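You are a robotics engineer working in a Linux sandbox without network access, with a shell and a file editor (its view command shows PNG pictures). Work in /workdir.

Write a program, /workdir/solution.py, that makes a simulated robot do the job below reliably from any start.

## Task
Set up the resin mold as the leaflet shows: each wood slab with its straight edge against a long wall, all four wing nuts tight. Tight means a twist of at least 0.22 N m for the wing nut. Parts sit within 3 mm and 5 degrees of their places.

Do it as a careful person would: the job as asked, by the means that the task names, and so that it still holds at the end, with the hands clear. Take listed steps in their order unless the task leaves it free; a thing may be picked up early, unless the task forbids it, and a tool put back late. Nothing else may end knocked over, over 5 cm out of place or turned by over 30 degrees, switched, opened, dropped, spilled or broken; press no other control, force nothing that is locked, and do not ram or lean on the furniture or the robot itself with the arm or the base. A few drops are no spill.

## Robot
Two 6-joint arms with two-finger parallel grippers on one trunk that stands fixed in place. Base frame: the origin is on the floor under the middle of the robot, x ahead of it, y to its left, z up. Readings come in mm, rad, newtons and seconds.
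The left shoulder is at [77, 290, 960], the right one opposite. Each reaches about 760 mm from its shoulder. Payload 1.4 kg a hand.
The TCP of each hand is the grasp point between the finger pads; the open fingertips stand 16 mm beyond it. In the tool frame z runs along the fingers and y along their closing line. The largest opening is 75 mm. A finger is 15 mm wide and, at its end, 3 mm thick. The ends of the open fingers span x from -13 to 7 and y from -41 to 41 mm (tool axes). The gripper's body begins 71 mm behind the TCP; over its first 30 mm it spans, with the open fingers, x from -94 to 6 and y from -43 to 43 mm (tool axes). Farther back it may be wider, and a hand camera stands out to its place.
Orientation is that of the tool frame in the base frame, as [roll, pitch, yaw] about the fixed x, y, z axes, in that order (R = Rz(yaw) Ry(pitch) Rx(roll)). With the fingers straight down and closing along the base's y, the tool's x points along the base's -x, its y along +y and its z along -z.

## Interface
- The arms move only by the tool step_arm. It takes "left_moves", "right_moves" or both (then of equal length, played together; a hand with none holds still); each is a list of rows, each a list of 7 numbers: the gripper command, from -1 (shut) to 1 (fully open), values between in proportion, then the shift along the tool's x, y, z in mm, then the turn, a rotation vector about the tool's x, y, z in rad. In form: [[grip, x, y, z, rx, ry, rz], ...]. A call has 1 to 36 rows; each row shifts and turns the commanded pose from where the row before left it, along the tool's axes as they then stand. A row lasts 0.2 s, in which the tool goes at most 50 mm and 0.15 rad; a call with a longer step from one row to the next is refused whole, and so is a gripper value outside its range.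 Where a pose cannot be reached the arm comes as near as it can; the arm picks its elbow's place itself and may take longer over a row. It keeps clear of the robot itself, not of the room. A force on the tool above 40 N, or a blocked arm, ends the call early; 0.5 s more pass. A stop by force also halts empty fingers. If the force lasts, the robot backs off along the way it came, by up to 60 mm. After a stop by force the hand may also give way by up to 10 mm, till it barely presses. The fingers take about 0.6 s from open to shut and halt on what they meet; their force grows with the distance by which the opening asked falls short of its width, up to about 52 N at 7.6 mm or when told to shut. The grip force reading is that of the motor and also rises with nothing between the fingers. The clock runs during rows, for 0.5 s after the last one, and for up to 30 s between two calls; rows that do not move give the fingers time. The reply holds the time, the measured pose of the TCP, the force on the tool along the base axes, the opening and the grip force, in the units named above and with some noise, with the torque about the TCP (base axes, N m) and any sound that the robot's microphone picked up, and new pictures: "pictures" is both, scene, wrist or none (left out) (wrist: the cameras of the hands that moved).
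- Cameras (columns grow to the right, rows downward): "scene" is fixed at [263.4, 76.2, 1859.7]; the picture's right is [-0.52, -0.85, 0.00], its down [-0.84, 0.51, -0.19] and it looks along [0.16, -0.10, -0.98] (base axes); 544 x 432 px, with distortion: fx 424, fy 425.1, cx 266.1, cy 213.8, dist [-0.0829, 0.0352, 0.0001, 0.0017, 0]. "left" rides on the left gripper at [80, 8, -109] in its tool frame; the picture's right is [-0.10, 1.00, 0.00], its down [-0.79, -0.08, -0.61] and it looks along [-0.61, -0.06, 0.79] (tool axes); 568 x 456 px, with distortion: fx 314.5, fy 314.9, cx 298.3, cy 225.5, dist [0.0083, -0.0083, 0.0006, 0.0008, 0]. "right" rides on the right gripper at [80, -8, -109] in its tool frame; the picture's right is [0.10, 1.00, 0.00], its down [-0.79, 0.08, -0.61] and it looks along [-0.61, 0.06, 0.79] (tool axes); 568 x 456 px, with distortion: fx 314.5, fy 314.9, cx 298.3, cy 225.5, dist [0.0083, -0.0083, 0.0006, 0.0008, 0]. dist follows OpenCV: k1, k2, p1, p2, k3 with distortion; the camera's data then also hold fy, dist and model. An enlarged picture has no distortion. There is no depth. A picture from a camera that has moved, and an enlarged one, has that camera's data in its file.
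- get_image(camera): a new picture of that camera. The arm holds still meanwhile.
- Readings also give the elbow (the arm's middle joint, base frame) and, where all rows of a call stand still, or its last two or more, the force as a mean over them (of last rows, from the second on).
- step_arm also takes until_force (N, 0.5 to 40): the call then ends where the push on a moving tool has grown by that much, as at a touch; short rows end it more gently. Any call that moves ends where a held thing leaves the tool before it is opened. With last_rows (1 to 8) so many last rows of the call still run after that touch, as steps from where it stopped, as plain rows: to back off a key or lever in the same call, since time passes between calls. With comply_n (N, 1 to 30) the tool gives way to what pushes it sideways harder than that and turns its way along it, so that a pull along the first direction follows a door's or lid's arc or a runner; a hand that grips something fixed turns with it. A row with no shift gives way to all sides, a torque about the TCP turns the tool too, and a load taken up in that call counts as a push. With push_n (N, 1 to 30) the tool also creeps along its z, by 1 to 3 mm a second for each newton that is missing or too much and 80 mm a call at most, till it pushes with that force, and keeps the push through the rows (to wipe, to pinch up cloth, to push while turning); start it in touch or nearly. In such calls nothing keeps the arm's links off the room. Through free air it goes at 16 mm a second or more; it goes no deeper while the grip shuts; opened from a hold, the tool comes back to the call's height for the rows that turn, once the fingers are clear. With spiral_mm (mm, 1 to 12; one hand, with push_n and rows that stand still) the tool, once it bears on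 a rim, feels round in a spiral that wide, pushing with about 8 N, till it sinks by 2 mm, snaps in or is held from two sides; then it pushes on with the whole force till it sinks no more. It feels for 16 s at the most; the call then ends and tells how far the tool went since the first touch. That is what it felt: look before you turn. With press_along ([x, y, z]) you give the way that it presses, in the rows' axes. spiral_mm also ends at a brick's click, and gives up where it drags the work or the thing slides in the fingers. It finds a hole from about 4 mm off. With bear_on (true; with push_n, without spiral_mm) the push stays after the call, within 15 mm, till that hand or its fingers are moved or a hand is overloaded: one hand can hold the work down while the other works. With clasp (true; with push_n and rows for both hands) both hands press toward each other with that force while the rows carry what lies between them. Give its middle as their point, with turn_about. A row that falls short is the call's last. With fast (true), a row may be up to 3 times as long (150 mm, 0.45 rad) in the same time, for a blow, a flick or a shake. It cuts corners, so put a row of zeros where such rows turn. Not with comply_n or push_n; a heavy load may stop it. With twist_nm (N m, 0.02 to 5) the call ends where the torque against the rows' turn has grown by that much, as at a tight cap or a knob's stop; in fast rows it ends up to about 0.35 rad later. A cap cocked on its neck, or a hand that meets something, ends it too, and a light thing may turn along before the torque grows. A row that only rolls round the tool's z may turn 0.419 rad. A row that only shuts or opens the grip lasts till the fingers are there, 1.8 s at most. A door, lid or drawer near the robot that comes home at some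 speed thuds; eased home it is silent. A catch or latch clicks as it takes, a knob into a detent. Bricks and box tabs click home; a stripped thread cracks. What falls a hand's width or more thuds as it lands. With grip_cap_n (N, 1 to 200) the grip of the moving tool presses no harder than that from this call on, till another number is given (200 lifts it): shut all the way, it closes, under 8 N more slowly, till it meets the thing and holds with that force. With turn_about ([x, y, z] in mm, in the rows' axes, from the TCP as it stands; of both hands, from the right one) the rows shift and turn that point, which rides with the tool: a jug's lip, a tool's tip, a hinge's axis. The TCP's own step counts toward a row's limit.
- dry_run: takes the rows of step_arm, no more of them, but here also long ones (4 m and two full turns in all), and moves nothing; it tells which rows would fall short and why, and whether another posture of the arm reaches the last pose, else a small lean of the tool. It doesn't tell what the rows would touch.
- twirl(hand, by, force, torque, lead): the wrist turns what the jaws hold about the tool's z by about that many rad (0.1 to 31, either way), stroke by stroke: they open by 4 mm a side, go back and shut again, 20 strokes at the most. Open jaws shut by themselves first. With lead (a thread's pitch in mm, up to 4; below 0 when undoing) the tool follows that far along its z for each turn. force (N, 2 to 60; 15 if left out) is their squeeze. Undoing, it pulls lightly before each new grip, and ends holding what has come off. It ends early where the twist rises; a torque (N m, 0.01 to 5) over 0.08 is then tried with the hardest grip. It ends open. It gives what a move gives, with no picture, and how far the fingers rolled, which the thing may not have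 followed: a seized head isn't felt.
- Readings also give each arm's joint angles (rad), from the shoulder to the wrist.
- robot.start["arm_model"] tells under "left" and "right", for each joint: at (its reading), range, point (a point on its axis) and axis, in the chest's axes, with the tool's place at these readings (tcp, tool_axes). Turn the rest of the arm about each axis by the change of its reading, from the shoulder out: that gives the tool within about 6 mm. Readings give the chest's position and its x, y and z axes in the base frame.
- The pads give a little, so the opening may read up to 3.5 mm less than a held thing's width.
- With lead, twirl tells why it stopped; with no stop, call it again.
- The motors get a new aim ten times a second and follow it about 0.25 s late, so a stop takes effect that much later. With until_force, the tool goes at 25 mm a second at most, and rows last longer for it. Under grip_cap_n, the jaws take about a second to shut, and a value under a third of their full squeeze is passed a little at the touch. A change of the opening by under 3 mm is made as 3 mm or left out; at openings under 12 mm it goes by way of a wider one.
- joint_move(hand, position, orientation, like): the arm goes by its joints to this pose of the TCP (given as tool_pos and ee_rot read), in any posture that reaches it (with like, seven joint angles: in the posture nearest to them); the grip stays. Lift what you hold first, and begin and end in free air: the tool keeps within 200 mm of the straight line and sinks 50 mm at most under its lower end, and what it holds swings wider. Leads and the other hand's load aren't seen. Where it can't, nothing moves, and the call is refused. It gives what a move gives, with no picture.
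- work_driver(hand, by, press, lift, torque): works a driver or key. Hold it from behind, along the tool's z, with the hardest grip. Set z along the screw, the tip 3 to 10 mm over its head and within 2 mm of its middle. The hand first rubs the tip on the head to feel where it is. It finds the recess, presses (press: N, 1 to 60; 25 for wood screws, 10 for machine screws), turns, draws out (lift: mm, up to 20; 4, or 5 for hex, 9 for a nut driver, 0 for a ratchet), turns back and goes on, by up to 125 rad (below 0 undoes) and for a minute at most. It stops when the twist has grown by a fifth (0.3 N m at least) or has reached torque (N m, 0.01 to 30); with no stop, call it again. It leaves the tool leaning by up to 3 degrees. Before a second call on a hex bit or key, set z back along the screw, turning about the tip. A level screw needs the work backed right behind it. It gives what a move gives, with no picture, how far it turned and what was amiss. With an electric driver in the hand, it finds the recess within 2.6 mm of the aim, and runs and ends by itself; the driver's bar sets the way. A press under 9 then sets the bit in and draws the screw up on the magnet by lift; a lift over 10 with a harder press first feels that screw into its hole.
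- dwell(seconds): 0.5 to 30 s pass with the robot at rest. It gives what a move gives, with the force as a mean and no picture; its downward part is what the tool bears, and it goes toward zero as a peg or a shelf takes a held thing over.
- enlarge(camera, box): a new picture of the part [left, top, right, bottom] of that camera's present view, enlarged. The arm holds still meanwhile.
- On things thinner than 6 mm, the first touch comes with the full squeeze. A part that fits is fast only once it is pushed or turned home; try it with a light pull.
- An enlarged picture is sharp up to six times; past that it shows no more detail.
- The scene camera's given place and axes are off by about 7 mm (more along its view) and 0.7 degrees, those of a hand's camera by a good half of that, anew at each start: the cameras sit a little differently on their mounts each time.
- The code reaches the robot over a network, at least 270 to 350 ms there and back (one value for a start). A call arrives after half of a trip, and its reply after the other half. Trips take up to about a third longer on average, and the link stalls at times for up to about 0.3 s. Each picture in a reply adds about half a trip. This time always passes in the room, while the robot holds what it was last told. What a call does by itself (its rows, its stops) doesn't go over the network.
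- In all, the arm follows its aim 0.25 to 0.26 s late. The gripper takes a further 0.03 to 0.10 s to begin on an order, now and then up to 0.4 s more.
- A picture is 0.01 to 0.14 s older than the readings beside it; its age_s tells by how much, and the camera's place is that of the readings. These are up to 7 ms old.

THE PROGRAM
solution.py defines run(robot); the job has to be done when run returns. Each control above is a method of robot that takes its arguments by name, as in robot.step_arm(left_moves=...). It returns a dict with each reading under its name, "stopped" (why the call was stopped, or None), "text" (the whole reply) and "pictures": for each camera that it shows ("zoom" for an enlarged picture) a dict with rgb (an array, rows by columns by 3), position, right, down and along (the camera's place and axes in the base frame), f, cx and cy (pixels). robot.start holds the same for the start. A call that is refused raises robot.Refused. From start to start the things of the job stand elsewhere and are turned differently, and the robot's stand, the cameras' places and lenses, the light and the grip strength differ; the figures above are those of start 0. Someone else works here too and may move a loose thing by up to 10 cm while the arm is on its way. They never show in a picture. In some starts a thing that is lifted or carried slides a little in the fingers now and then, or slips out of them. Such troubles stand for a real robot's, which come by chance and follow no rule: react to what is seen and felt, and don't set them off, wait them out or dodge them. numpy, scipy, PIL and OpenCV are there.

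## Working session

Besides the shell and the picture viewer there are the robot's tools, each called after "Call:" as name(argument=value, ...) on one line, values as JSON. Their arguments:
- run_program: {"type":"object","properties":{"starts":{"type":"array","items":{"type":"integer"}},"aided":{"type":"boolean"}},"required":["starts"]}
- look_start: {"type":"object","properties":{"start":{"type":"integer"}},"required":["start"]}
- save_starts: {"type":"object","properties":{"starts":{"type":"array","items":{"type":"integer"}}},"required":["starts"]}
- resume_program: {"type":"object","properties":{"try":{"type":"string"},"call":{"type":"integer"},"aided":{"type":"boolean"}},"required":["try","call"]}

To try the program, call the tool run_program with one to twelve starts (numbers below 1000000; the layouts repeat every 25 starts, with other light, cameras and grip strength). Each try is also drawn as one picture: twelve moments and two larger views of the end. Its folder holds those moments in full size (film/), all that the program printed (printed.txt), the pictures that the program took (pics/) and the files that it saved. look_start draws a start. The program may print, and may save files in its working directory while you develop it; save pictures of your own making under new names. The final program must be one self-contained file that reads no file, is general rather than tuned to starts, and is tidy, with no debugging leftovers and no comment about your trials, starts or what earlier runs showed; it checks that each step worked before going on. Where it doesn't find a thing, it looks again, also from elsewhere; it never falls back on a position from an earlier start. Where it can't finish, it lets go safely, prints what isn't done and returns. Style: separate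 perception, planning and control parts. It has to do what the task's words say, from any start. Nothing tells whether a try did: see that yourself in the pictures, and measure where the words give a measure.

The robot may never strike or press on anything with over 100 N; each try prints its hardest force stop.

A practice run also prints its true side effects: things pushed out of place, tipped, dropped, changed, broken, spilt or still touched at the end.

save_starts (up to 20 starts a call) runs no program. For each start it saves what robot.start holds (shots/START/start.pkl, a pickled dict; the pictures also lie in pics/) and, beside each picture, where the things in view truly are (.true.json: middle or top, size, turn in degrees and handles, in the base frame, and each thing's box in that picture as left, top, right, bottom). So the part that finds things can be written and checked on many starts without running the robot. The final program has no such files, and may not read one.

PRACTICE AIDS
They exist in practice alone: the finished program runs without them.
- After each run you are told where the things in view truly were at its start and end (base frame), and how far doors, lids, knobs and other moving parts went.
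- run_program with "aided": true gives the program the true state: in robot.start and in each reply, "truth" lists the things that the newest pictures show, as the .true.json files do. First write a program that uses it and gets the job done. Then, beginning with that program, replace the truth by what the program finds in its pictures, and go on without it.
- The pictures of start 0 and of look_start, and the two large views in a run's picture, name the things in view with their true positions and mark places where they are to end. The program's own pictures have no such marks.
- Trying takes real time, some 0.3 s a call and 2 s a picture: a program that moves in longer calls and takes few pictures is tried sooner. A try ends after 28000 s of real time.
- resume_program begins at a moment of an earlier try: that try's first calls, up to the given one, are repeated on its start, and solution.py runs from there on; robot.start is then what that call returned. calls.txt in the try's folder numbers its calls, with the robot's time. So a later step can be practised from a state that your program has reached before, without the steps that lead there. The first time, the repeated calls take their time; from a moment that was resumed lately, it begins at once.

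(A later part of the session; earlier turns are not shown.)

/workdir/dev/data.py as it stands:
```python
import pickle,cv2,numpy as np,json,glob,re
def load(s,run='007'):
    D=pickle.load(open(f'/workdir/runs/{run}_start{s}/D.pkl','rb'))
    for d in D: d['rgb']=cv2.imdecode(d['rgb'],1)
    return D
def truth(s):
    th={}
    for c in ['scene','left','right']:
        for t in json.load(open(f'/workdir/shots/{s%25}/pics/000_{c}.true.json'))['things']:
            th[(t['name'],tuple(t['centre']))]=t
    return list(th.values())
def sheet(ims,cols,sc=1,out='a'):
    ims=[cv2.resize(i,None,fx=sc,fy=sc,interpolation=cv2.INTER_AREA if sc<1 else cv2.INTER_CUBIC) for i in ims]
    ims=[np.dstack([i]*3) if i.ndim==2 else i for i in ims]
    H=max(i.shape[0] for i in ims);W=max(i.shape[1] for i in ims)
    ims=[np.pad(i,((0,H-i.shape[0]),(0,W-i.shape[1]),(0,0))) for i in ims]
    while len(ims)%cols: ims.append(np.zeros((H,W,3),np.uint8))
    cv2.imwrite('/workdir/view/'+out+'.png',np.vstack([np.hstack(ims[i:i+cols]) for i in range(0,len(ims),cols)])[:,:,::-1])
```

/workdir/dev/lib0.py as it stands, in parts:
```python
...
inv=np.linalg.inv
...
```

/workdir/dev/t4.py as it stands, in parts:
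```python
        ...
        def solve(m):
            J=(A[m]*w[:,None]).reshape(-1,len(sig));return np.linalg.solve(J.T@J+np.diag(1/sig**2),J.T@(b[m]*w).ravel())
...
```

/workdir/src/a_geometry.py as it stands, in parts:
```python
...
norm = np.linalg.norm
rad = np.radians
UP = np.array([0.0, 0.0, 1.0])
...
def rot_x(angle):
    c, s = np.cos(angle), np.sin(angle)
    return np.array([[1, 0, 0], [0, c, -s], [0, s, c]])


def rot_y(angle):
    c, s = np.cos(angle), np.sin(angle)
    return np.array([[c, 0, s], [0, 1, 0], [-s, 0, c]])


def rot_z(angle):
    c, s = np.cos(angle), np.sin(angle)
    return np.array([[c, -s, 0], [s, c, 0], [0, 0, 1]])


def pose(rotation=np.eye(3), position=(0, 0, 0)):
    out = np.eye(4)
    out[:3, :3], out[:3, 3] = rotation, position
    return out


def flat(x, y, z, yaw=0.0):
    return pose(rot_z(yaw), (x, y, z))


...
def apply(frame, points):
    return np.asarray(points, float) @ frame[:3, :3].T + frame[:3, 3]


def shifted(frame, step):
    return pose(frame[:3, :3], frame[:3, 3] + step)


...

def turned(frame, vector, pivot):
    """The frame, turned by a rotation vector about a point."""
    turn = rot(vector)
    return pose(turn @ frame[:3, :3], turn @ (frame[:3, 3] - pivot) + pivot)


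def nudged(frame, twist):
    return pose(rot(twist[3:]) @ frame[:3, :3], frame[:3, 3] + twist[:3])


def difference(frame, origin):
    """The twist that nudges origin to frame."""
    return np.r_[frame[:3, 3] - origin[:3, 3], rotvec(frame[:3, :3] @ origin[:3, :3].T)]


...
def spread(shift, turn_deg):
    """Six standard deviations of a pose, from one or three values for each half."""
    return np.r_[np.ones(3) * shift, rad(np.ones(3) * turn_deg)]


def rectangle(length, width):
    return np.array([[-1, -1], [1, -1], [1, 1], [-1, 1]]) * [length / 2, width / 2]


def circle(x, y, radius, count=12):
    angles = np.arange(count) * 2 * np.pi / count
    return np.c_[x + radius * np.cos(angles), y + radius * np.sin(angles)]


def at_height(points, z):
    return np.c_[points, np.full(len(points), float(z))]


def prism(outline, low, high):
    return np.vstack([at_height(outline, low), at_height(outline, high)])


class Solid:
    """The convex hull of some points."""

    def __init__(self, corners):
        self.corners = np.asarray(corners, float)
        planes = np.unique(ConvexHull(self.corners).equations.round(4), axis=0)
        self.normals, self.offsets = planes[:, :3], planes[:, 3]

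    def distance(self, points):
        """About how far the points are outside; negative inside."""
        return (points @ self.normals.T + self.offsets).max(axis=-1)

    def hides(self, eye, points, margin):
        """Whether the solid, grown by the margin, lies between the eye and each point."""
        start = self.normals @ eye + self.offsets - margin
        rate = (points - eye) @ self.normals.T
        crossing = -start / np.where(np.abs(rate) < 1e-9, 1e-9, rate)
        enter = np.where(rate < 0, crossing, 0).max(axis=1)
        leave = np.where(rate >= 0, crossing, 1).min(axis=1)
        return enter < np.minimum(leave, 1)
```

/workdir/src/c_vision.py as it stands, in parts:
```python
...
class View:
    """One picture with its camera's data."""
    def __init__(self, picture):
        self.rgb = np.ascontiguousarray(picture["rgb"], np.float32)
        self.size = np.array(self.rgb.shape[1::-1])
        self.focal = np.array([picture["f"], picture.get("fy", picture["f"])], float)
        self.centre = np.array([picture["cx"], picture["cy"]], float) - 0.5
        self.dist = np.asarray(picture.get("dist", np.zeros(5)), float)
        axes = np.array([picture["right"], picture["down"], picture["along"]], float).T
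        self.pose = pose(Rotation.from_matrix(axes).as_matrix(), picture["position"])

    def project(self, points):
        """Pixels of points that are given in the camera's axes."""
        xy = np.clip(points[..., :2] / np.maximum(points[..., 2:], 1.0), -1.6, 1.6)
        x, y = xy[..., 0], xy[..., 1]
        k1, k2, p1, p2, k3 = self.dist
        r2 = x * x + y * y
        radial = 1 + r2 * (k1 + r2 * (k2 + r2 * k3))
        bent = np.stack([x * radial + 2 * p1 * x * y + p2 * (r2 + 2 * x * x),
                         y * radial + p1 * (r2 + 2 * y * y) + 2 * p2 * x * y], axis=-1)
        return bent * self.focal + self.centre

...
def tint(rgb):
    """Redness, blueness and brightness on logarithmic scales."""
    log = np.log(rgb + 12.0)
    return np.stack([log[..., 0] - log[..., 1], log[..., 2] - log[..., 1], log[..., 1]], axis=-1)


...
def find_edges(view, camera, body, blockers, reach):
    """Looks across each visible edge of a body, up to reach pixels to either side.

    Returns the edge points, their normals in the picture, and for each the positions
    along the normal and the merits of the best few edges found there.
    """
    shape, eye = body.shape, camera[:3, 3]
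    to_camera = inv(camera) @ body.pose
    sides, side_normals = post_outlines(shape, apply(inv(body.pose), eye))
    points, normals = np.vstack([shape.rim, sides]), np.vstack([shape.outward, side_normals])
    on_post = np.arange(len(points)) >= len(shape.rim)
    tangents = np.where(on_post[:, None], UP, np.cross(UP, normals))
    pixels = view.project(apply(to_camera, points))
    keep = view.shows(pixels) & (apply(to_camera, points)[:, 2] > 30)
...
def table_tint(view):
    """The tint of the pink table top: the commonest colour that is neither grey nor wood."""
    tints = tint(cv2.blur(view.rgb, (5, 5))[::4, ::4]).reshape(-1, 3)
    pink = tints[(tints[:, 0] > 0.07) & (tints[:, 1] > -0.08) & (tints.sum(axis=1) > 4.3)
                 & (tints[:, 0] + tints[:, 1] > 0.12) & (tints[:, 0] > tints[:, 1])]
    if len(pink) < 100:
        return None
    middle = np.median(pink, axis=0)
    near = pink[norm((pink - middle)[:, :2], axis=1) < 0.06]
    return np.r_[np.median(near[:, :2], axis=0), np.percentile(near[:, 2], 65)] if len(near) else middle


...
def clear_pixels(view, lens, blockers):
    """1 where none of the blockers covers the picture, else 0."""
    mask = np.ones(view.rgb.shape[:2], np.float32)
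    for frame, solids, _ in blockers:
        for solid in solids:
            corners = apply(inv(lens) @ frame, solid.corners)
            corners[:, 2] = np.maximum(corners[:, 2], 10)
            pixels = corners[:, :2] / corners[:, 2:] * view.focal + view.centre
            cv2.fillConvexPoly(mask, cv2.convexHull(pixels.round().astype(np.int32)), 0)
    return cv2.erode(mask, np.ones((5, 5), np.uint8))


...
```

```bash
cd /workdir; cat > dev/t7.py <<'EOF'
exec(open('/workdir/dev/core.py').read())
from scipy.optimize import least_squares
CAL=pickle.load(open('dev/calib2.pkl','rb'))
KIN={(0,'left'):(.2,0,1.5),(0,'right'):(1.6,2.9,6.1),(9,'left'):(-5.5,2.4,11.7),(9,'right'):(.8,1.9,2.9),(10,'left'):(3.5,-4.3,-2.4),(10,'right'):(-2.8,1,7.4),(16,'left'):(.4,-4.1,3),(16,'right'):(4.1,2.3,2),(18,'left'):(3.9,-.3,-5.2),(18,'right'):(-1.7,-1.4,2.5),(22,'left'):(-3.3,2.3,-1.1),(22,'right'):(3.7,.1,-5.9)}
ims=[];E=[]
for s in [0,9,10,16,18,22]:
    D=load(s)
    for h in ('left','right'):
        X=CAL[s,h][0]['X'];ds=[d for d in D if d['name']=='tip' and d['hand']==h];rays=[];V=[]
        for k,d in zip((-1,1),ds):
            v=View(d);g=cv2.GaussianBlur(v.rgb.max(2),(0,0),1);V.append(v)
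            # wedge template: dark inside, brighter outside
            t=np.zeros((70,90),np.float32);cv2.fillConvexPoly(t,np.array([[45-6*k,16],[45-3*k,12],[45+5*k,12],[45+44*k,69],[45-12*k,69]]),1)
            m=cv2.matchTemplate(np.log(g+10),-t,cv2.TM_CCOEFF_NORMED);m[:100]=0;m[220:]=0;m[:,:170]=0;m[:,330:]=0
            y,x=np.unravel_index(m.argmax(),m.shape);x+=45;y+=12
            w=g[y-10:y+6,x-12:x+13];thr=(np.median(w[:3])+np.median(g[y+8:y+12,x-2:x+3]))/2
            ys,xs=np.nonzero(cv2.resize(w,None,fx=4,fy=4,interpolation=cv2.INTER_CUBIC)<thr);top=np.percentile(ys,.3)
            ap=np.array([x-12+(xs[ys<top+10].mean()+.5)/4-.5,y-10+top/4-.5])
            r=X[:3,:3]@np.r_[(ap-v.centre)/v.focal,1];rays.append(r/norm(r))
            im=d['rgb'].copy();cv2.circle(im,tuple(ap.round().astype(int)),1,(255,0,0),-1);ims.append(im[y-30:y+60,x-45:x+45])
        w=ds[0]['w'];A=[];b=[]
        for k,r in zip((-1,1),rays):
            P=np.eye(3)-np.outer(r,r);A.append(P);b.append(P@(np.array([3,k*(w/2+1.6),16])-X[:3,3]))
        e=np.linalg.lstsq(np.vstack(A),np.hstack(b),rcond=None);print(s,h,w,e[0],KIN[s,h],e[0]-KIN[s,h],e[1]);E.append(e[0])
        lens=shifted(X,e[0])
        if (s,h) in ((18,'right'),(10,'left'),(16,'right')):
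          k=1 if s!=18 else -1;v=V[k>0];g=cv2.GaussianBlur(v.rgb.max(2),(0,0),1);ap=v.project(apply(inv(lens),np.array([3,k*(w/2+1.6),16])))
          for dy in (3,6,10,15,25,35,45,55,70,85,100,115):
            y=int(ap[1]+dy);x0=int(ap[0]+k*dy*.25);row=g[y];dark=row<min(100,1.6*row[x0]+25);l=x0;r=x0
            while dark[l-1]:l-=1
            while dark[r+1]:r+=1
            inner,outer=(l-.5,r+.5) if k>0 else (r+.5,l-.5)
            ri,ro=(lens[:3,:3]@np.r_[(np.array([u,y])-v.centre)/v.focal,1] for u in (inner,outer));c=lens[:3,3]
            pi=c+ri*(k*w/2-c[1])/ri[1];po=c+ro*(3-c[0])/ro[0]
            print('     ',dy,pi[[0,2]],(po[1]*k-w/2).round(2),po[2].round(2))
print(np.mean(E,0),np.std(E,0))
sheet(ims,8,2)
EOF
python dev/t7.py
```

```text
Traceback (most recent call last):
  File "/workdir/dev/t7.py", line 17, in <module>
    ys,xs=np.nonzero(cv2.resize(w,None,fx=4,fy=4,interpolation=cv2.INTER_CUBIC)<thr);top=np.percentile(ys,.3)
                                                                                         ~~~~~~~~~~~~~^^^^^^^
IndexError: index 0 is out of bounds for axis 0 with size 0
```

View /workdir/view/a.png

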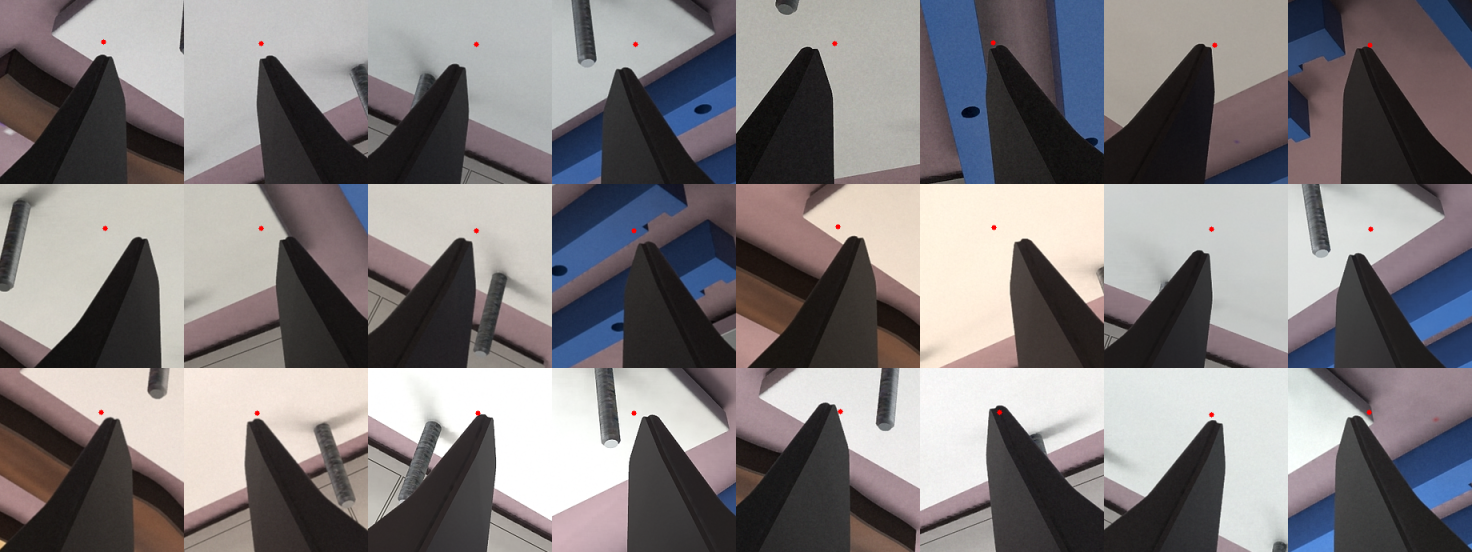

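```bash
cd /workdir; mkdir -p old; cp -r src old/src1; python - <<'EOF'
exec(open('/workdir/dev/core.py').read())
CAL=pickle.load(open('dev/calib2.pkl','rb'))
# clean silhouettes: start 18 right (k=-1), 10 left (k=+1), 22 right (k=-1), 16 right (k=+1)
KIN={(10,'left'):(3.5,-4.3,-2.4),(16,'right'):(4.1,2.3,2),(18,'right'):(-1.7,-1.4,2.5),(22,'right'):(3.7,.1,-5.9),(9,'right'):(.8,1.9,2.9)}
for (s,h),k in [((18,'right'),-1),((10,'left'),1),((22,'right'),-1),((16,'right'),-1),((9,'right'),-1)]:
    D=load(s);X=CAL[s,h][0]['X'];d=[d for d in D if d['name']=='tip' and d['hand']==h][k>0];v=View(d);w=d['w']
    g=cv2.GaussianBlur(v.rgb.max(2),(0,0),1);g0=g.copy()
    thr=(np.median(g[140:160,260:310])+np.median(g[260:280,275:300]))/2
    n,lab=cv2.connectedComponents(cv2.morphologyEx((g<thr).astype(np.uint8),cv2.MORPH_OPEN,np.ones((5,5),np.uint8)))
    m=(lab==lab[265,285+k*8]);m[:145]=0;m[:,:230]=0;m[:,380:]=0;ys,xs=np.nonzero(m);top=ys.min();ap=np.array([xs[ys<top+3].mean(),top-.5])
    c=X[:3,3]+KIN[s,h];ray=lambda u,y:X[:3,:3]@np.r_[(np.array([u,y])-v.centre)/v.focal,1]
    r=ray(*ap);p=c+r*(16-c[2])/r[2];print(s,h,k,ap,'apex at z=16:',p[0].round(2),(p[1]*k-w/2).round(2))
    c=np.array([3,k*(w/2+1.8),16])-r*(16-c[2])/r[2]
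    for dy in (2,4,7,10,15,25,35,45,55,70,85,100):
        y=top+dy;xs=np.nonzero(m[y])[0];l,r_=xs.min()-.5,xs.max()+.5;inner,outer=(l,r_) if k>0 else (r_,l)
        ri,ro=ray(inner,y),ray(outer,y);pi=c+ri*(k*w/2-c[1])/ri[1];po=c+ro*(3-c[0])/ro[0]
        print('     ',dy,pi[[0,2]],(po[1]*k-w/2).round(2),po[2].round(2),end=' |' if dy not in (10,45,100) else '\n')
EOF
```

```text
18 right -1 [312.12 157.5 ] apex at z=16: 5.64 1.45
      2 [ 4.88 12.24] 2.59 15.11 |      4 [ 2.02 16.68] 2.76 14.48 |      7 [ 1.19 17.23] 3.0 13.55 |      10 [ 0.74 17.1 ] 10.85 11.35
      15 [-0.02 16.9 ] 10.77 9.93 |      25 [-1.95 17.16] 10.6 7.16 |      35 [-3.91 17.43] 10.44 4.48 |      45 [-5.48 17.01] 10.15 1.9
      55 [-7.51 17.28] 9.49 -0.54 |      70 [-9.92 16.64] 8.53 -4.07 |      85 [-11.41  14.59] 7.61 -7.45 |      100 [-13.36  13.24] 6.73 -10.7
10 left 1 [333.83 144.5 ] apex at z=16: 8.99 7.78
      2 [-7.51 34.67] 8.1 14.1 |      4 [-7.14 33.28] 7.92 13.51 |      7 [-7.29 32.48] 7.66 12.64 |      10 [-7.09 31.06] 7.4 11.77
      15 [-6.87 28.94] 6.97 10.34 |      25 [-11.01  32.68] 6.13 7.54 |      35 [-13.08  32.72] 5.32 4.84 |      45 [-15.18  32.77] -2.02 3.25
      55 [-17.32  32.82] -1.63 0.5 |      70 [-20.8   33.22] -0.95 -3.49 |      85 [-23.94  32.96] -0.29 -7.28 |      100 [-25.75  30.7 ] 0.21 -10.88
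22 right -1 [305.12 165.5 ] apex at z=16: 5.07 2.56
      2 [ 4.68 12.56] 2.65 15.05 |      4 [ 2.02 16.56] 2.83 14.39 |      7 [ 1.13 17.14] 3.08 13.4 |      10 [ 0.65 17.  ] 3.19 12.44
      15 [-0.15 16.77] 3.46 10.86 |      25 [-2.21 17.02] 4.0 7.76 |      35 [-4.3  17.28] 4.51 4.77 |      45 [-5.97 16.81] 5.01 1.88
      55 [-8.13 17.08] 5.5 -0.92 |      70 [-10.21  15.62] 6.33 -4.97 |      85 [-11.79  13.45] 6.99 -8.81 |      100 [-13.35  11.3 ] 6.2 -12.3
16 right -1 [288.12 182.5 ] apex at z=16: 6.52 1.3
      2 [ 4.72 12.69] 2.6 15.13 |      4 [ 2.3  16.12] 2.77 14.52 |      7 [ 1.48 16.58] 3.01 13.61 |      10 [ 1.02 16.44] 3.1 12.73
      15 [-0.12 16.81] 3.35 11.27 |      25 [-1.66 16.33] 3.97 8.41 |      35 [-3.61 16.46] 4.44 5.65 |      45 [-5.59 16.59] 5.3 2.93
      55 [-7.19 16.1 ] 5.47 0.38 |      70 [-9.6  15.35] 5.45 -3.26 |      85 [-11.13  13.35] 4.55 -6.62 |      100 [-13.11  11.97] 3.68 -9.85
9 right -1 [290.1 154.5] apex at z=16: 8.64 1.3
      2 [ 4.68 12.58] 2.57 15.12 |      4 [ 2.44 15.94] 2.72 14.49 |      7 [ 1.33 16.99] 2.94 13.57 |      10 [ 0.89 16.85] 3.03 12.68
      15 [ 0.16 16.62] 3.25 11.2 |      25 [-1.68 16.75] 3.83 8.29 |      35 [-3.55 16.89] 4.39 5.48 |      45 [-5.06 16.41] 4.8 2.79
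      55 [-6.98 16.55] 5.32 0.16 |      70 [-9.3  15.82] 5.39 -3.53 |      85 [-11.23  14.47] 4.48 -6.91 |      100 [-12.73  12.51] 3.6 -10.15
```

```bash
cd /workdir; python - <<'EOF'
s=open('src/a_geometry.py').read()
s=s.replace('''def pose(rotation''','''def skew(vector):
    x, y, z = vector
    return np.array([[0, -z, y], [z, 0, -x], [-y, x, 0]])


def pose(rotation''')
s=s.replace('''def turned(frame''','''def slid(frame, x=0.0, y=0.0, z=0.0):
    """The frame, moved along its own axes."""
    return shifted(frame, frame[:3, :3] @ [x, y, z])


def turned(frame''')
s=s.replace('''class Solid:''','''def box(xs, ys, zs):
    return np.array(list(itertools.product(xs, ys, zs)), float)


def along_line(corners, step):
    """Points at about even steps along a chain of corners, and the chain's direction at each."""
    points, directions = [], []
    for a, b in zip(corners, corners[1:]):
        a, b = np.asarray(a, float), np.asarray(b, float)
        count = max(1, round(norm(b - a) / step))
        points.extend(a + (b - a) * (i + 0.5) / count for i in range(count))
        directions.extend([(b - a) / norm(b - a)] * count)
    return np.array(points), np.array(directions)


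class Solid:''')
open('src/a_geometry.py','w').write(s)
EOF
cat > src/b_models.py <<'EOF'
# ======================================================================================
# Models of the parts
# ======================================================================================
STUD_X, STUD_Y, STUD_RADIUS, STUD_TOP = 60.0, 81.0, 4.0, 65.0
STUDS = [(sx * STUD_X, sy * STUD_Y) for sy in (-1, 1) for sx in (-1, 1)]
PLATE_TOP, WALL_HEIGHT = 15.0, 26.0
NOTCH_X, NOTCH_WIDTH, NOTCH_DEPTH = 116.0, 13.2, 5.0
BARK = 2.2
FACE_EDGE, DARK_EDGE, ANY_EDGE = range(3)  # bounds the top face / has its darker side inside / neither


class Shape:
    """A part as the cameras see it: a top face with holes, over a solid body.

    Its x runs along its length and its z up from its underside.
    """

    def __init__(self, name, colour, outline, height, holes=(), footprint=None, period=2 * np.pi):
        self.name, self.colour, self.height, self.period = name, colour, height, period
        self.outline, self.holes = np.asarray(outline, float), holes
        self.footprint = self.outline if footprint is None else footprint
        self.length, self.width = np.ptp(self.footprint, axis=0)
        self.extras = self.make_extras()
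        self.solids = [Solid(prism(self.footprint, 0, height))] + self.extras
        self.top = max(solid.corners[:, 2].max() for solid in self.solids)
        self.rim, self.outward = self.make_rim()
        self.face = self.make_face()

    def make_extras(self):
        """The solids that stand out of the body."""
        return []

    def make_rim(self):
        points, directions = along_line([*self.outline, self.outline[0]], 1.5)
        normals = directions[:, ::-1] * [1, -1]
        ring = circle(0, 0, 1, 28)
        for x, y, radius in self.holes:
            points, normals = np.vstack([points, ring * radius + [x, y]]), np.vstack([normals, -ring])
        return at_height(points, self.height), at_height(normals, 0)

    def make_face(self):
        step = max(1.2, np.sqrt(self.length * self.width / 250))
        xs, ys = (np.arange(-size / 2 + step / 2, size / 2, step) for size in (self.length, self.width))
        contour = self.outline.astype(np.float32)
        inside = [(x, y) for x in xs for y in ys
                  if cv2.pointPolygonTest(contour, (x, y), True) > 1.0
                  and all(np.hypot(x - hx, y - hy) > r + 1.0 for hx, hy, r in self.holes)]
        return at_height(inside, self.height)

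    def edges(self, eye):
        """Points on the edges that show from the eye, with their directions, outward ways and kinds."""
        shown = np.ones(len(self.rim), bool)
        for solid in self.extras:
            shown &= ~solid.hides(eye, self.rim, 0.7)
        return self.rim[shown], np.cross(UP, self.outward[shown]), self.outward[shown], np.full(shown.sum(), FACE_EDGE)


def joined(*edge_sets):
    return tuple(np.concatenate(column) for column in zip(*edge_sets))


def post_sides(x, y, radius, heights, eye, kind):
    """The two edges of an upright cylinder, seen from the eye."""
    ray = np.array([x, y]) - eye[:2]
    across = np.array([-ray[1], ray[0], 0]) / norm(ray)
    heights = heights if norm(ray) > 5 * radius else heights[:0]
    outward = np.repeat([across, -across], len(heights), axis=0)
    points = np.c_[np.tile([x, y], (len(outward), 1)), np.tile(heights, 2)] + radius * outward
    return points, np.tile(UP, (len(points), 1)), outward, np.full(len(points), kind)


class BaseShape(Shape):
    def make_extras(self):
        return [Solid(prism(circle(x, y, STUD_RADIUS), PLATE_TOP, STUD_TOP)) for x, y in STUDS]

    def edges(self, eye):
        heights = np.arange(PLATE_TOP + 4, STUD_TOP - 2.5, 1.5)
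        return joined(super().edges(eye), *(post_sides(x, y, 3.85, heights, eye, DARK_EDGE) for x, y in STUDS))


def long_wall_outline():
    near, far, inner = NOTCH_X - NOTCH_WIDTH / 2, NOTCH_X + NOTCH_WIDTH / 2, 10.8 - NOTCH_DEPTH
    half = [(131.8, 10.8), (far, 10.8), (far, inner), (near, inner), (near, 10.8)]
    return [(-131.8, -10.8), (131.8, -10.8)] + half + [(-x, y) for x, y in half[::-1]]


def slab_shape(name, widths):
    """A slab from its widths at even steps; the straight edge is on its -y side."""
    xs, edge = np.linspace(108.2, -108.2, len(widths)), -(max(widths) + BARK) / 2
    wavy = np.c_[xs, edge + np.array(widths[::-1])]
    straight = [(-108.2, edge), (108.2, edge)]
    return Shape(name + " slab", name, np.vstack([straight, wavy]), 18.0,
                 footprint=np.vstack([straight, wavy + [0, BARK]]))


BASE = BaseShape("mold base", "white", rectangle(279.3, 199.3), PLATE_TOP - 0.3, period=np.pi)
LONG_WALL = Shape("long wall", "blue", long_wall_outline(), WALL_HEIGHT,
                  holes=[(-STUD_X, 0, 4.4), (STUD_X, 0, 4.4)])
SHORT_WALL = Shape("short wall", "blue", rectangle(147.4, 10.6), WALL_HEIGHT - 0.2,
                   footprint=rectangle(149, 12), period=np.pi)
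WALNUT = slab_shape("walnut", [32.1, 30.9, 30.7, 31.8, 32.7, 33.4, 33.6, 34.1, 34.7, 36.6, 39.8, 43.0,
                               45.4, 46.2, 45.3, 43.3, 41.2, 39.8, 39.0, 38.3, 37.0, 35.4])
MAPLE = slab_shape("maple", [33.0, 36.4, 40.3, 43.0, 44.3, 44.4, 43.5, 42.7, 42.3, 42.2, 41.9, 40.8,
                             38.3, 34.8, 31.6, 29.8, 29.3, 30.4, 32.4, 34.2, 35.3, 35.8])
BAR = Shape("clamp bar", "metal", rectangle(189.7, 23.6), 17.5,
            holes=[(-STUD_Y, 0, 4.65), (STUD_Y, 0, 4.65)], period=np.pi)
NUT = Shape("wing nut", "metal", circle(0, 0, 8.2, 20), 10.0, holes=[(0, 0, 4.1)], period=np.pi)


# ======================================================================================
# Models of the hand and the arm
# ======================================================================================
SIDE = {"left": 1, "right": -1}
FULL_OPENING, FINGERTIP = 75.0, 16.0
DOWN = np.diag([-1.0, 1.0, -1.0])
UPPER_ARM, FOREARM, WRIST = 264.0, np.array([-60.0, 0.0, 245.0]), 74.0
TOOL = np.array([44.0, 0.0, 166.3])  # from the wrist's centre to the TCP, in the tool's axes
# The joints: azimuth, shoulder, elbow, wrist pitch, wrist tilt, roll.
JOINT_LIMITS = np.array([[-2.5, -1.5, 0.3, -1.536, -1.53, -2.06], [2.5, 2.06, 3.05, 1.536, 1.53, 2.06]])


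class FingerShape:
    """The outline of a fingertip, in the tool's axes with the pad at y = 0."""
    colour = "black"
    solids, face = [], None

    def __init__(self, side):
        self.name, mirror = "finger", [1, side, 1]
        lines = [([(4, 0, 16), (-6, 0, 16), (-9.5, 0, 12)], (0, -1, 0)),
                 ([(6, 0.7, 15.9), (6, 2.0, 15.9)], (1, 0, 1)),
                 ([(6, 2.7, 14.8), (6, 6.3, -4)], (0, 1, 0))]
        self.sets = []
        for corners, outward in lines:
            points, directions = along_line(np.array(corners) * mirror, 0.7)
            self.sets.append((points, directions, np.tile(np.array(outward) * mirror, (len(points), 1)),
                              np.full(len(points), DARK_EDGE)))

    def edges(self, eye):
        return joined(*self.sets)


def hand_solids(opening):
    """The fingers and the gripper's body, in the tool's axes."""
    solids = []
    for side in (-1, 1):
        tip = box((-7, 6), (0, 3), [FINGERTIP])
        bend = box((-22, 7), (0, 8), [-9])
        root = box((-60, 9), (0, 40), [-71])
        for corners in (np.vstack([tip, bend]), np.vstack([bend, root])):
            solids.append(Solid(corners * [1, side, 1] + [0, side * opening / 2, 0]))
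    solids.append(Solid(box((-94, 9), (-opening / 2 - 36, opening / 2 + 36), (-101, -68))))
    return solids


def arm_chain(joints):
    """A point on each joint's axis, the axes and the tool's pose, from the arm's foot."""
    azimuth, shoulder, elbow, pitch, tilt, roll = joints
    swing = rot_z(azimuth)
    upper, fore, hand = (swing @ rot_y(angle) for angle in np.cumsum([shoulder, elbow, pitch]))
    points = np.cumsum([np.zeros(3), swing[:, 0] * 20, upper[:, 2] * UPPER_ARM, fore @ FOREARM, hand[:, 2] * WRIST,
                        np.zeros(3)], axis=0)
    hanging = hand @ rot_y(-np.pi)
    rotation = hanging @ rot_x(tilt) @ rot_z(roll) @ DOWN
    axes = np.array([UP, swing[:, 1], swing[:, 1], swing[:, 1], hanging[:, 0], -rotation[:, 2]])
    return points, axes, pose(rotation, points[-1] + rotation @ TOOL)


def arm_joints(tool):
    """The joints for a pose from the arm's foot, and the distance from the shoulder to the wrist."""
    centre = tool[:3, 3] - tool[:3, :3] @ TOOL
    azimuth = np.arctan2(centre[1], centre[0])
    hand = rot_z(-azimuth) @ tool[:3, :3] @ DOWN
    pitch = np.arctan2(hand[0, 2], hand[2, 2]) + np.pi
    out, up = np.hypot(*centre[:2]) - 20 - WRIST * np.sin(pitch), centre[2] - WRIST * np.cos(pitch)
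    stretch, fore = np.hypot(out, up), norm(FOREARM)
    bend = np.arccos(np.clip((stretch ** 2 - UPPER_ARM ** 2 - fore ** 2) / (2 * UPPER_ARM * fore), -1, 1))
    shoulder = np.arctan2(out, up) - np.arctan2(fore * np.sin(bend), UPPER_ARM + fore * np.cos(bend))
    elbow = bend + np.arctan2(-FOREARM[0], FOREARM[2])
    tilt, roll = np.arcsin(np.clip(-hand[1, 2], -1, 1)), np.arctan2(hand[1, 0], hand[1, 1])
    return np.array([azimuth, shoulder, elbow, pitch - shoulder - elbow, tilt, roll]), stretch


def weight_torques(joints):
    """About what the arm's own weight puts on each joint, in N m."""
    points, axes, tool = arm_chain(joints)
    masses = [(points[1:3].mean(axis=0), 1.0, 1), (points[2:4].mean(axis=0), 0.8, 2), (points[4], 0.4, 3),
              (apply(tool, (-44, 0, -100)), 0.7, 5)]
    torques = np.zeros(6)
    for centre, kilograms, last_joint in masses:
        arms = centre - points[:last_joint + 1]
        torques[:last_joint + 1] += 9.81e-3 * kilograms * (
            arms[:, 0] * axes[:last_joint + 1, 1] - arms[:, 1] * axes[:last_joint + 1, 0])
    return torques


EOF
cat > src/c_belief.py <<'EOF'
# ======================================================================================
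# Perception: what is believed about the poses, and how surely
# ======================================================================================
class Node:
    """A pose relative to a parent's. Its state moves by twists in the parent's axes."""

    def __init__(self, parent, local):
        self.parent, self.state, self.slot = parent, local, None

    @property
    def pose(self):
        return self.state if self.parent is None else self.parent.pose @ self.state

    def step(self, change):
        self.state = nudged(self.state, change)

    def twists(self):
        """How the node moves, as a twist about the origin, for each entry of its state."""
        axes = np.eye(3) if self.parent is None else self.parent.pose[:3, :3]
        return np.block([[axes, skew(self.pose[:3, 3]) @ axes], [np.zeros((3, 3)), axes]])


class Body(Node):
    """A part, with how much of it the last fit saw and how much of that agreed."""

    def __init__(self, shape, parent, local):
        super().__init__(parent, local)
        self.shape, self.seen, self.support = shape, 0.0, 0.0


class Hand(Node):
    """Where a tool truly is, given the readings: the arm's foot, joints and links are all a little off."""
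    FOOT, ZERO, FLEX, PLAY = (slice(6 * i, 6 * i + 6) for i in range(4))
    USUAL = np.r_[0, 0, 0, 0, -0.014, 0, np.zeros(6), 0, 0.0012, 0.002, 0.012, 0.005, 0, np.zeros(6)]
    PLAY_SPREAD = np.array([2.2, 1.0, 1.2, 1.6, 1.6, 1.5]) / 1000
    SPREAD = np.r_[2, 2, 2, 0.003, 0.006, 0.001, 0.012, 0.015, 0.012, 0.035, 0.035, 0.045,
                   0, 0.001, 0.002, 0.01, 0.015, 0, PLAY_SPREAD]

    def __init__(self, foot):
        super().__init__(None, self.USUAL)
        self.foot, self.joints, self.torques = foot, np.zeros(6), np.zeros(6)

    def read(self, joints):
        self.joints, self.torques = joints, weight_torques(joints)

    def errors(self, torques):
        return self.state[self.ZERO] + self.state[self.FLEX] * torques + self.state[self.PLAY]

    @property
    def true_foot(self):
        return nudged(self.foot, self.state[self.FOOT])

    @property
    def pose(self):
        return self.true_foot @ arm_chain(self.joints + self.errors(self.torques))[2]

    def joints_for(self, tool):
        """The joint readings at which the tool is truly at this pose, and the arm's stretch."""
        joints, stretch = arm_joints(inv(self.true_foot) @ tool)
        return joints - self.errors(weight_torques(joints)), stretch

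    def pose_at(self, joints):
        return self.true_foot @ arm_chain(joints + self.errors(weight_torques(joints)))[2]

    def step(self, change):
        self.state = self.state + change

    def twists(self):
        foot = self.true_foot
        points, axes, _ = arm_chain(self.joints + self.errors(self.torques))
        axes = axes @ foot[:3, :3].T
        joints = np.c_[np.cross(apply(foot, points), axes), axes].T
        return np.hstack([Node(None, foot).twists(), joints, joints * self.torques, joints])


class Belief:
    """The joint uncertainty of all nodes: a Kalman filter whose mean the nodes hold."""

    def __init__(self):
        self.nodes, self.covariance = [], np.zeros((0, 0))

    def add(self, node, sigma):
        size = len(self.covariance)
        node.slot = slice(size, size + len(sigma))
        self.covariance = np.pad(self.covariance, (0, len(sigma)))
        self.nodes.append(node)
        self.loosen(node, sigma)
        return node

    def loosen(self, node, sigma):
        self.covariance[node.slot, node.slot] += np.diag(np.square(sigma))

    def forget(self, node, sigma, part=slice(None)):
        """Makes a node's state, or a part of it, this uncertain and unrelated to the rest."""
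        entries = np.arange(len(self.covariance))[node.slot][part]
        self.covariance[entries], self.covariance[:, entries] = 0, 0
        self.covariance[entries, entries] = np.square(sigma)

    def twists(self, node):
        out = np.zeros((6, len(self.covariance)))
        while node is not None:
            if node.slot is not None:
                out[:, node.slot] = node.twists()
            node = node.parent
        return out

    def relative(self, node, other):
        """How the node moves against the other, as a twist about its own origin, for each entry."""
        twists = self.twists(node) - self.twists(other)
        twists[:3] -= skew(node.pose[:3, 3]) @ twists[3:]
        return twists

    def step(self, change):
        for node in self.nodes:
            node.step(change[node.slot])

    def save(self):
        return [node.state for node in self.nodes], self.covariance.copy()

    def restore(self, saved):
        states, covariance = saved
        self.nodes, self.covariance = self.nodes[:len(states)], covariance.copy()
        for node, state in zip(self.nodes, states):
            node.state = state


EOF
rm src/c_vision.py
cat > src/d_vision.py <<'EOF'
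# ======================================================================================
# Perception: pictures, and fitting the models to their edges
# ======================================================================================
def picture_pose(picture):
    axes = np.array([picture["right"], picture["down"], picture["along"]], float).T
    return pose(Rotation.from_matrix(axes).as_matrix(), picture["position"])


class View:
    """One picture with its lens's data."""

    def __init__(self, picture):
        self.rgb = np.ascontiguousarray(picture["rgb"], np.float32)
        self.size = np.array(self.rgb.shape[1::-1])
        self.focal = np.array([picture["f"], picture.get("fy", picture["f"])], float)
        self.centre = np.array([picture["cx"], picture["cy"]], float) - 0.5
        self.dist = np.asarray(picture.get("dist", np.zeros(5)), float)

    def project(self, points):
        """Pixels of points that are given in the camera's axes."""
        xy = np.clip(points[..., :2] / np.maximum(points[..., 2:], 1.0), -1.6, 1.6)
        x, y = xy[..., 0], xy[..., 1]
        k1, k2, p1, p2, k3 = self.dist
        r2 = x * x + y * y
        radial = 1 + r2 * (k1 + r2 * (k2 + r2 * k3))
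        bent = np.stack([x * radial + 2 * p1 * x * y + p2 * (r2 + 2 * x * x),
                         y * radial + p1 * (r2 + 2 * y * y) + 2 * p2 * x * y], axis=-1)
        return bent * self.focal + self.centre

    def shows(self, pixels, border=3):
        return ((pixels > border) & (pixels < self.size - 1 - border)).all(axis=-1)

    def sample(self, pixels):
        grid = pixels.reshape(len(pixels), -1, 2).astype(np.float32)
        out = cv2.remap(self.rgb, grid[..., 0], grid[..., 1], cv2.INTER_CUBIC, borderMode=cv2.BORDER_REPLICATE)
        return out.reshape(pixels.shape[:-1] + (3,)).clip(0, 255)


def tint(rgb):
    """Redness, blueness and brightness on logarithmic scales."""
    log = np.log(rgb + 12.0)
    return np.stack([log[..., 0] - log[..., 1], log[..., 2] - log[..., 1], log[..., 1]], axis=-1)


def hidden(eye, points, blockers):
    """Which points lie behind one of the blockers: (pose, solids, margin)."""
    out = np.zeros(len(points), bool)
    for frame, solids, margin in blockers:
        back = inv(frame)
        local_eye, local = apply(back, eye), apply(back, points)
        for solid in solids:
            out |= solid.hides(local_eye, local, margin)
    return out


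def face_tint(view, lens, body, blockers):
    """The usual tint of what shows of a body's top face, or None."""
    frame, shape = body.pose, body.shape
    if shape.face is None:
        return np.zeros(3)
    world = apply(frame, shape.face)
    pixels = view.project(apply(inv(lens), world))
    shown = view.shows(pixels)
    shown[shown] = ~hidden(lens[:3, 3], world[shown], blockers + [(frame, shape.extras, 0.7)])
    return np.median(tint(view.sample(pixels[shown])), axis=0) if shown.sum() >= 3 else None


def find_edges(view, lens, body, blockers, reach):
    """Looks across each visible edge of a body, up to reach pixels to either side.

    Returns the edge points, their normals in the picture, for each the positions along
    the normal and the merits of the best few edges found there, and the points' weights.
    """
    frame = body.pose
    to_camera = inv(lens) @ frame
    points, tangents, normals, kinds = body.shape.edges(inv(to_camera)[:3, 3])
    local = apply(to_camera, points)
    pixels = view.project(local)
    keep = view.shows(pixels) & (local[:, 2] > 30)
    if keep.sum() >= 6:
        keep[keep] = ~hidden(lens[:3, 3], apply(frame, points[keep]), blockers)
    face = face_tint(view, lens, body, blockers) if keep.sum() >= 6 else None
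    if face is None:
        return None
    points, tangents, normals, kinds, pixels = (a[keep] for a in (points, tangents, normals, kinds, pixels))
    along = view.project(apply(to_camera, points + 0.5 * tangents)) - pixels
    outward = view.project(apply(to_camera, points + 0.5 * normals)) - pixels
    weight = np.minimum(norm(along, axis=1), 1.5)
    along /= np.maximum(norm(along, axis=1, keepdims=True), 1e-9)
    across = along[:, ::-1] * [1, -1]
    across *= np.where((across * outward).sum(axis=1) < 0, -1, 1)[:, None]

    offsets = np.arange(-reach - 4, reach + 4.1, 0.5)
    line = pixels[:, None] + offsets[:, None] * across[:, None]
    profile = sum(view.sample(line + k * along[:, None]) for k in (-1, 0, 1)) / 3
    strength = 2 * norm(ndimage.gaussian_filter1d(profile, 1.5, axis=1, order=1), axis=2)
    tints = tint(ndimage.uniform_filter1d(profile, 3, axis=1))
    inside, outside = np.roll(tints, 5, axis=1), np.roll(tints, -5, axis=1)
    scale = [0.09, 0.09, 0.55 if body.shape.colour == "metal" else 0.3]
    like_inside, like_outside = (1 / (1 + (((t - face) / scale) ** 2).sum(axis=2)) for t in (inside, outside))
    darker_inside = np.clip((outside - inside)[..., 2] / 0.3, 0, 1)
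    fitting = np.choose(kinds[:, None], [like_inside * (1.15 - like_outside), darker_inside, 0.4])
    merit = fitting * strength ** 2 / (strength ** 2 + 49)
    before, after = np.roll(strength, 1, axis=1), np.roll(strength, -1, axis=1)
    merit *= (strength > before) & (strength >= after) & (strength > 3) & (np.abs(offsets) <= reach)
    exact = offsets + 0.25 * (before - after) / np.minimum(before - 2 * strength + after, -1e-6)
    best = np.argsort(-merit, axis=1)[:, :3]
    found = np.take_along_axis(exact, best, axis=1) + (pixels * across).sum(axis=1, keepdims=True)
    return points, across, found, np.take_along_axis(merit, best, axis=1), weight


def fit(belief, views, camera, bodies, screens=list, reaches=(10, 5, 2.5), start=None):
    """Updates the belief till the bodies' edges and those in the views agree.

    All views are from the camera as it stands. screens() lists what else hides things.
    start is a change of the belief's state to begin from.
    """
    size = len(belief.covariance)
    moved = np.zeros(size) if start is None else start.copy()
    belief.step(moved)
    coarsest = min(view.focal[0] for view in views)
    for reach in reaches:
        matches, lens = [], camera.pose
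        blockers = [(body.pose, body.shape.solids, 1.0) for body in bodies]
        for (index, body), view in itertools.product(enumerate(bodies), views):
            others = [] if body.shape.face is None else screens() + blockers[:index] + blockers[index + 1:]
            zoom = view.focal[0] / coarsest
            edges = find_edges(view, lens, body, others, np.ceil(reach * zoom))
            if edges is not None:
                matches.append((body, view, zoom, edges))
        for width in np.geomspace(0.6, 0.2, 4) * reach:
            information, gradient = np.zeros((size, size)), np.zeros(size)
            tally = {body: np.zeros(2) for body in bodies}
            lens, camera_twists = camera.pose, belief.twists(camera)
            for body, view, zoom, (points, across, found, merit, weight) in matches:
                world = apply(body.pose, points)
                local = apply(inv(lens), world)
                errors = (view.project(local) * across).sum(axis=1, keepdims=True) - found
                trust = merit / (1 + (errors / (width * zoom)) ** 2) ** 2
                pick = trust.argmax(axis=1)[:, None]
                error, trust, merit = (np.take_along_axis(a, pick, axis=1)[:, 0] for a in (errors, trust, merit))
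                tally[body] += [weight.sum(), weight @ ((np.abs(error) < 0.6 + 0.5 * zoom) & (merit > 0.04))]
                pull = across * view.focal / local[:, 2:]
                pull = np.c_[pull, -(pull * local[:, :2]).sum(axis=1) / local[:, 2]] @ lens[:3, :3].T
                slopes = np.c_[pull, np.cross(world, pull)]
                weights = weight * trust / (zoom * (0.9 + 0.3 * width) ** 2)
                twists = belief.twists(body) - camera_twists
                information += twists.T @ (slopes.T @ (slopes * weights[:, None])) @ twists
                gradient += twists.T @ (slopes.T @ (weights * error))
            system = np.eye(size) + belief.covariance @ information
            change = np.linalg.solve(system, belief.covariance @ (information @ moved - gradient)) - moved
            belief.step(change)
            moved += change
    covariance = np.linalg.solve(system, belief.covariance)
    belief.covariance = (covariance + covariance.T) / 2
    for body, (seen, agreeing) in tally.items():
        body.seen, body.support = seen, agreeing / max(seen, 1)
    return matches


# ======================================================================================
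# Perception: colours, and searching for things by them
# ======================================================================================
# Tints relative to the table's: usual value and tolerance.
COLOURS = {"table": ((0, 0, -0.1), (0.06, 0.06, 0.6)),
           "blue": ((-0.54, 0.37, -0.2), (0.2, 0.13, 0.3)),
           "white": ((-0.15, -0.05, 0.35), (0.06, 0.06, 0.25)),
           "metal": ((-0.15, -0.04, 0.1), (0.06, 0.06, 0.55)),
           "maple": ((0.0, -0.36, 0.17), (0.1, 0.12, 0.35)),
           "walnut": ((0.1, -0.2, -0.6), (0.08, 0.08, 0.35))}


def table_tint(view):
    """The tint of the pink table top: the commonest colour that is neither grey nor wood."""
    tints = tint(cv2.blur(view.rgb, (5, 5))[::4, ::4]).reshape(-1, 3)
    pink = tints[(tints[:, 0] > 0.07) & (tints[:, 1] > -0.08) & (tints.sum(axis=1) > 4.3)
                 & (tints[:, 0] + tints[:, 1] > 0.12) & (tints[:, 0] > tints[:, 1])]
    if len(pink) < 100:
        return None
    middle = np.median(pink, axis=0)
    near = pink[norm((pink - middle)[:, :2], axis=1) < 0.06]
    return np.r_[np.median(near[:, :2], axis=0), np.percentile(near[:, 2], 65)] if len(near) else middle


def likeness(tints, colour, table):
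    """How well each tint is the colour's, from 0 to 1."""
    usual, tolerance = COLOURS[colour]
    off = (((tints - table - usual) / tolerance) ** 2).sum(axis=-1)
    return (1 / (1 + (off / 2) ** 2)).astype(np.float32)


def clear_pixels(view, lens, blockers):
    """1 where none of the blockers covers the picture, else 0."""
    mask = np.ones(view.rgb.shape[:2], np.float32)
    for frame, solids, _ in blockers:
        for solid in solids:
            corners = apply(inv(lens) @ frame, solid.corners)
            corners[:, 2] = np.maximum(corners[:, 2], 10)
            pixels = corners[:, :2] / corners[:, 2:] * view.focal + view.centre
            cv2.fillConvexPoly(mask, cv2.convexHull(pixels.round().astype(np.int32)), 0)
    return cv2.erode(mask, np.ones((5, 5), np.uint8))


def sweep(belief, view, camera, bodies, table, blockers=()):
    """The change of the belief that moves the bodies, as one, to where their colours agree best."""
    lens, pivot = camera.pose, bodies[0].pose[:3, 3]
    clear, tints = clear_pixels(view, lens, blockers), tint(cv2.GaussianBlur(view.rgb, (0, 0), 0.8))
    maps = {body.shape.colour: (likeness(tints, body.shape.colour, table) - 0.4) * clear for body in bodies}
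    probes = []
    for body in bodies:
        shape = body.shape
        every = max(1, len(shape.rim) // 70)
        rim, outward = shape.rim[::every], shape.outward[::every]
        depth = min(6.0, shape.width / 4)
        points = np.vstack([rim - depth * outward, rim + depth * outward])
        probes.append((shape.colour, apply(body.pose, points) - pivot, np.repeat([every, -0.7 * every], len(rim))))
    relative = belief.relative(bodies[0], camera)
    covariance = relative @ belief.covariance @ relative.T + np.diag(spread(0.05, 0.01) ** 2)
    root, random = np.linalg.cholesky(covariance), np.random.default_rng(0)
    samples = 1.3 * random.normal(size=(2000, 6))
    for blur in (6, 4, 3, 2, 1.5, 1):
        twists = samples @ root.T
        turns, scores = Rotation.from_rotvec(twists[:, 3:]).as_matrix(), np.zeros(len(twists))
        for colour, points, weights in probes:
            moved = points @ turns.transpose(0, 2, 1) + pivot + twists[:, None, :3]
            pixels = view.project(apply(inv(lens), moved)).astype(np.float32)
            soft = cv2.GaussianBlur(maps[colour], (0, 0), blur)
            scores += cv2.remap(soft, pixels[..., 0], pixels[..., 1], cv2.INTER_LINEAR) @ weights
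        scores -= 0.004 * np.abs(scores).max() * (samples ** 2).sum(axis=1)
        best = samples[np.argsort(-scores)[:25]]
        mix = random.integers(len(best), size=(3, 800))
        samples = np.vstack([best, best[mix[0] // 2] + 0.5 * (best[mix[1]] - best[mix[2]])])
    return belief.covariance @ relative.T @ np.linalg.solve(covariance, root @ best[0])


EOF
cat > dev/core.py <<'EOF'
import sys,glob,time
for f in sorted(glob.glob('/workdir/src/[a-z]_*.py')): exec(compile(open(f).read(),f,'exec'))
np.set_printoptions(precision=2,suppress=True,linewidth=200)
sys.path.insert(0,'/workdir/dev')
from data import *
exec(open('/workdir/dev/draw.py').read())
def true_poses(s):
    out=[];T=truth(s)
    if not any(t['name']=='mold base' for t in T):
        T.append(dict(name='mold base',centre=[570,{3:100,15:50}.get(s%25,0),0],yaw=-90))
    for t in T:
        sh,off={'mold base':(BASE,0),'long mold wall':(LONG_WALL,0),'short mold wall':(SHORT_WALL,90),'walnut slab':(WALNUT,0),'maple slab':(MAPLE,0),'clamp bar':(BAR,90),'wing nut':(NUT,0)}.get(t['name'],(None,0))
        if sh: out.append((sh,flat(*t['centre'][:2],0,rad(t['yaw']+off))))
    return out
EOF
cat > dev/draw.py <<'EOF'
def draw(view,lens,bodies,matches=(),sc=1):
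    im=cv2.resize(view.rgb.astype(np.uint8),None,fx=sc,fy=sc,interpolation=cv2.INTER_CUBIC)
    dot=lambda p,c: cv2.circle(im,(int(round((p[0]+.5)*sc-.5)),int(round((p[1]+.5)*sc-.5))),0,c,-1)
    for b in bodies:
        T=inv(lens)@b.pose
        for p in view.project(apply(T,b.shape.edges(inv(T)[:3,3])[0]))[::2]: dot(p,(255,255,0))
    for b,v,zoom,(pts,ac,found,merit,w) in matches:
        if v is not view: continue
        px=view.project(apply(inv(lens)@b.pose,pts));e=np.abs((px*ac).sum(1,keepdims=True)-found)+99*(merit<.04)
        for p,k in zip(px,e.min(1)): dot(p,(0,255,0) if k<.6+.5*zoom else (255,0,0))
    return im
EOF
cat > dev/t8.py <<'EOF'
exec(open('/workdir/dev/core.py').read())
ims=[];RES={};E=[]
def fingers(hand,w): return [Body(FingerShape(k),hand,pose(position=(0,k*w/2,0))) for k in (-1,1)]
for s in range(25):
    st=pickle.load(open(f'shots/{s}/start.pkl','rb'))
    for h in ('left','right'):
        X=inv(pose(Rotation.from_euler('xyz',st[h+'_ee_rot']).as_matrix(),st[h+'_tool_pos']))@picture_pose(st['pictures'][h])
        B=Belief();hand=Node(None,np.eye(4));cam=B.add(Node(hand,X),spread(4,.3));F=fingers(hand,st[h+'_grip_width']);v=View(st['pictures'][h])
        M=fit(B,[v],cam,F,reaches=(20,12,6,3,2.5));e=difference(cam.state,X)
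        print(s,h,e[:3],'%.2f %.2f'%(F[0].support,F[1].support),end=' | ' if h=='left' else '\n')
        if min(f.support for f in F)>.75: E.append(e)
        if s<6: ims.append(draw(v,cam.pose,F,M,3)[480:760,500:1300])
print(len(E),np.mean(E,0),np.std(E,0));sheet(ims,2,.9)
EOF
python dev/t8.py
```

```text
0 left [ 0.9  -0.58  3.37] 1.00 1.00 | 0 right [2.14 2.88 4.72] 1.00 1.00
1 left [-0.2   5.58 -6.33] 1.00 0.96 | 1 right [-4.14 -2.2   1.82] 1.00 1.00
2 left [-1.17 -1.48  3.09] 1.00 1.00 | 2 right [ 6.72 -0.34 -5.4 ] 0.81 1.00
3 left [-3.45 -3.82  4.94] 1.00 1.00 | 3 right [-1.26  3.97 10.55] 1.00 1.00
4 left [ 4.25  3.07 -0.53] 1.00 1.00 | 4 right [ 3.38 -4.19  2.09] 1.00 1.00
5 left [ 2.65 -1.49 -7.93] 0.48 0.74 | 5 right [5.63 3.7  3.26] 1.00 1.00
6 left [-1.14  1.31  1.16] 1.00 1.00 | 6 right [ 0.74 -1.28  0.99] 0.69 1.00
7 left [3.45 1.38 2.9 ] 1.00 1.00 | 7 right [-3.27 -0.86  2.46] 1.00 1.00
8 left [2.15 5.54 3.88] 0.98 1.00 | 8 right [1.45 2.27 0.05] 1.00 1.00
9 left [-4.77  1.58  8.94] 1.00 0.95 | 9 right [-0.56  1.76  1.42] 0.91 0.98
10 left [ 3.74 -5.39 -1.9 ] 1.00 0.98 | 10 right [-3.    0.49  8.77] 0.98 1.00
11 left [-1.14  2.5  -0.1 ] 1.00 1.00 | 11 right [-0.37 -0.46 -1.22] 1.00 1.00
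12 left [ 2.8  -0.84  0.91] 1.00 1.00 | 12 right [0.01 3.19 0.27] 1.00 1.00
13 left [-1.2   0.14  5.02] 1.00 1.00 | 13 right [ 5.33 -0.42 -0.77] 1.00 1.00
14 left [ 7.89  3.29 -2.63] 1.00 1.00 | 14 right [ 1.77 -4.98 -4.02] 0.93 1.00
15 left [-5.24  1.97  5.56] 0.98 1.00 | 15 right [-6.08 -0.9   4.83] 1.00 1.00
16 left [ 0.36 -3.94  4.03] 1.00 1.00 | 16 right [4.37 2.11 1.43] 0.92 1.00
17 left [ 6.01  1.56 -0.33] 0.85 0.13 | 17 right [-1.36 -1.7   0.71] 0.35 0.96
18 left [ 3.57 -0.41 -3.7 ] 1.00 1.00 | 18 right [-1.62 -1.97  3.01] 1.00 1.00
19 left [ 0.89 -1.8   2.65] 1.00 1.00 | 19 right [3.84 0.87 4.79] 1.00 1.00
20 left [0.52 2.63 1.81] 1.00 1.00 | 20 right [-2.99  2.5   3.78] 0.68 1.00
21 left [2.72 3.97 5.14] 1.00 1.00 | 21 right [-0.51  5.88  4.09] 1.00 1.00
22 left [-2.96  1.47  2.32] 1.00 1.00 | 22 right [ 4.69  0.61 -5.86] 1.00 1.00
23 left [ 0.69 -4.16 -0.31] 1.00 1.00 | 23 right [-3.49 -0.24  6.49] 1.00 1.00
24 left [-5.18  3.18  5.63] 0.91 1.00 | 24 right [ 2.66  0.29 -3.73] 0.96 1.00
45 [ 0.56  0.59  1.89  0.   -0.   -0.  ] [3.37 2.79 3.8  0.   0.   0.  ]
```

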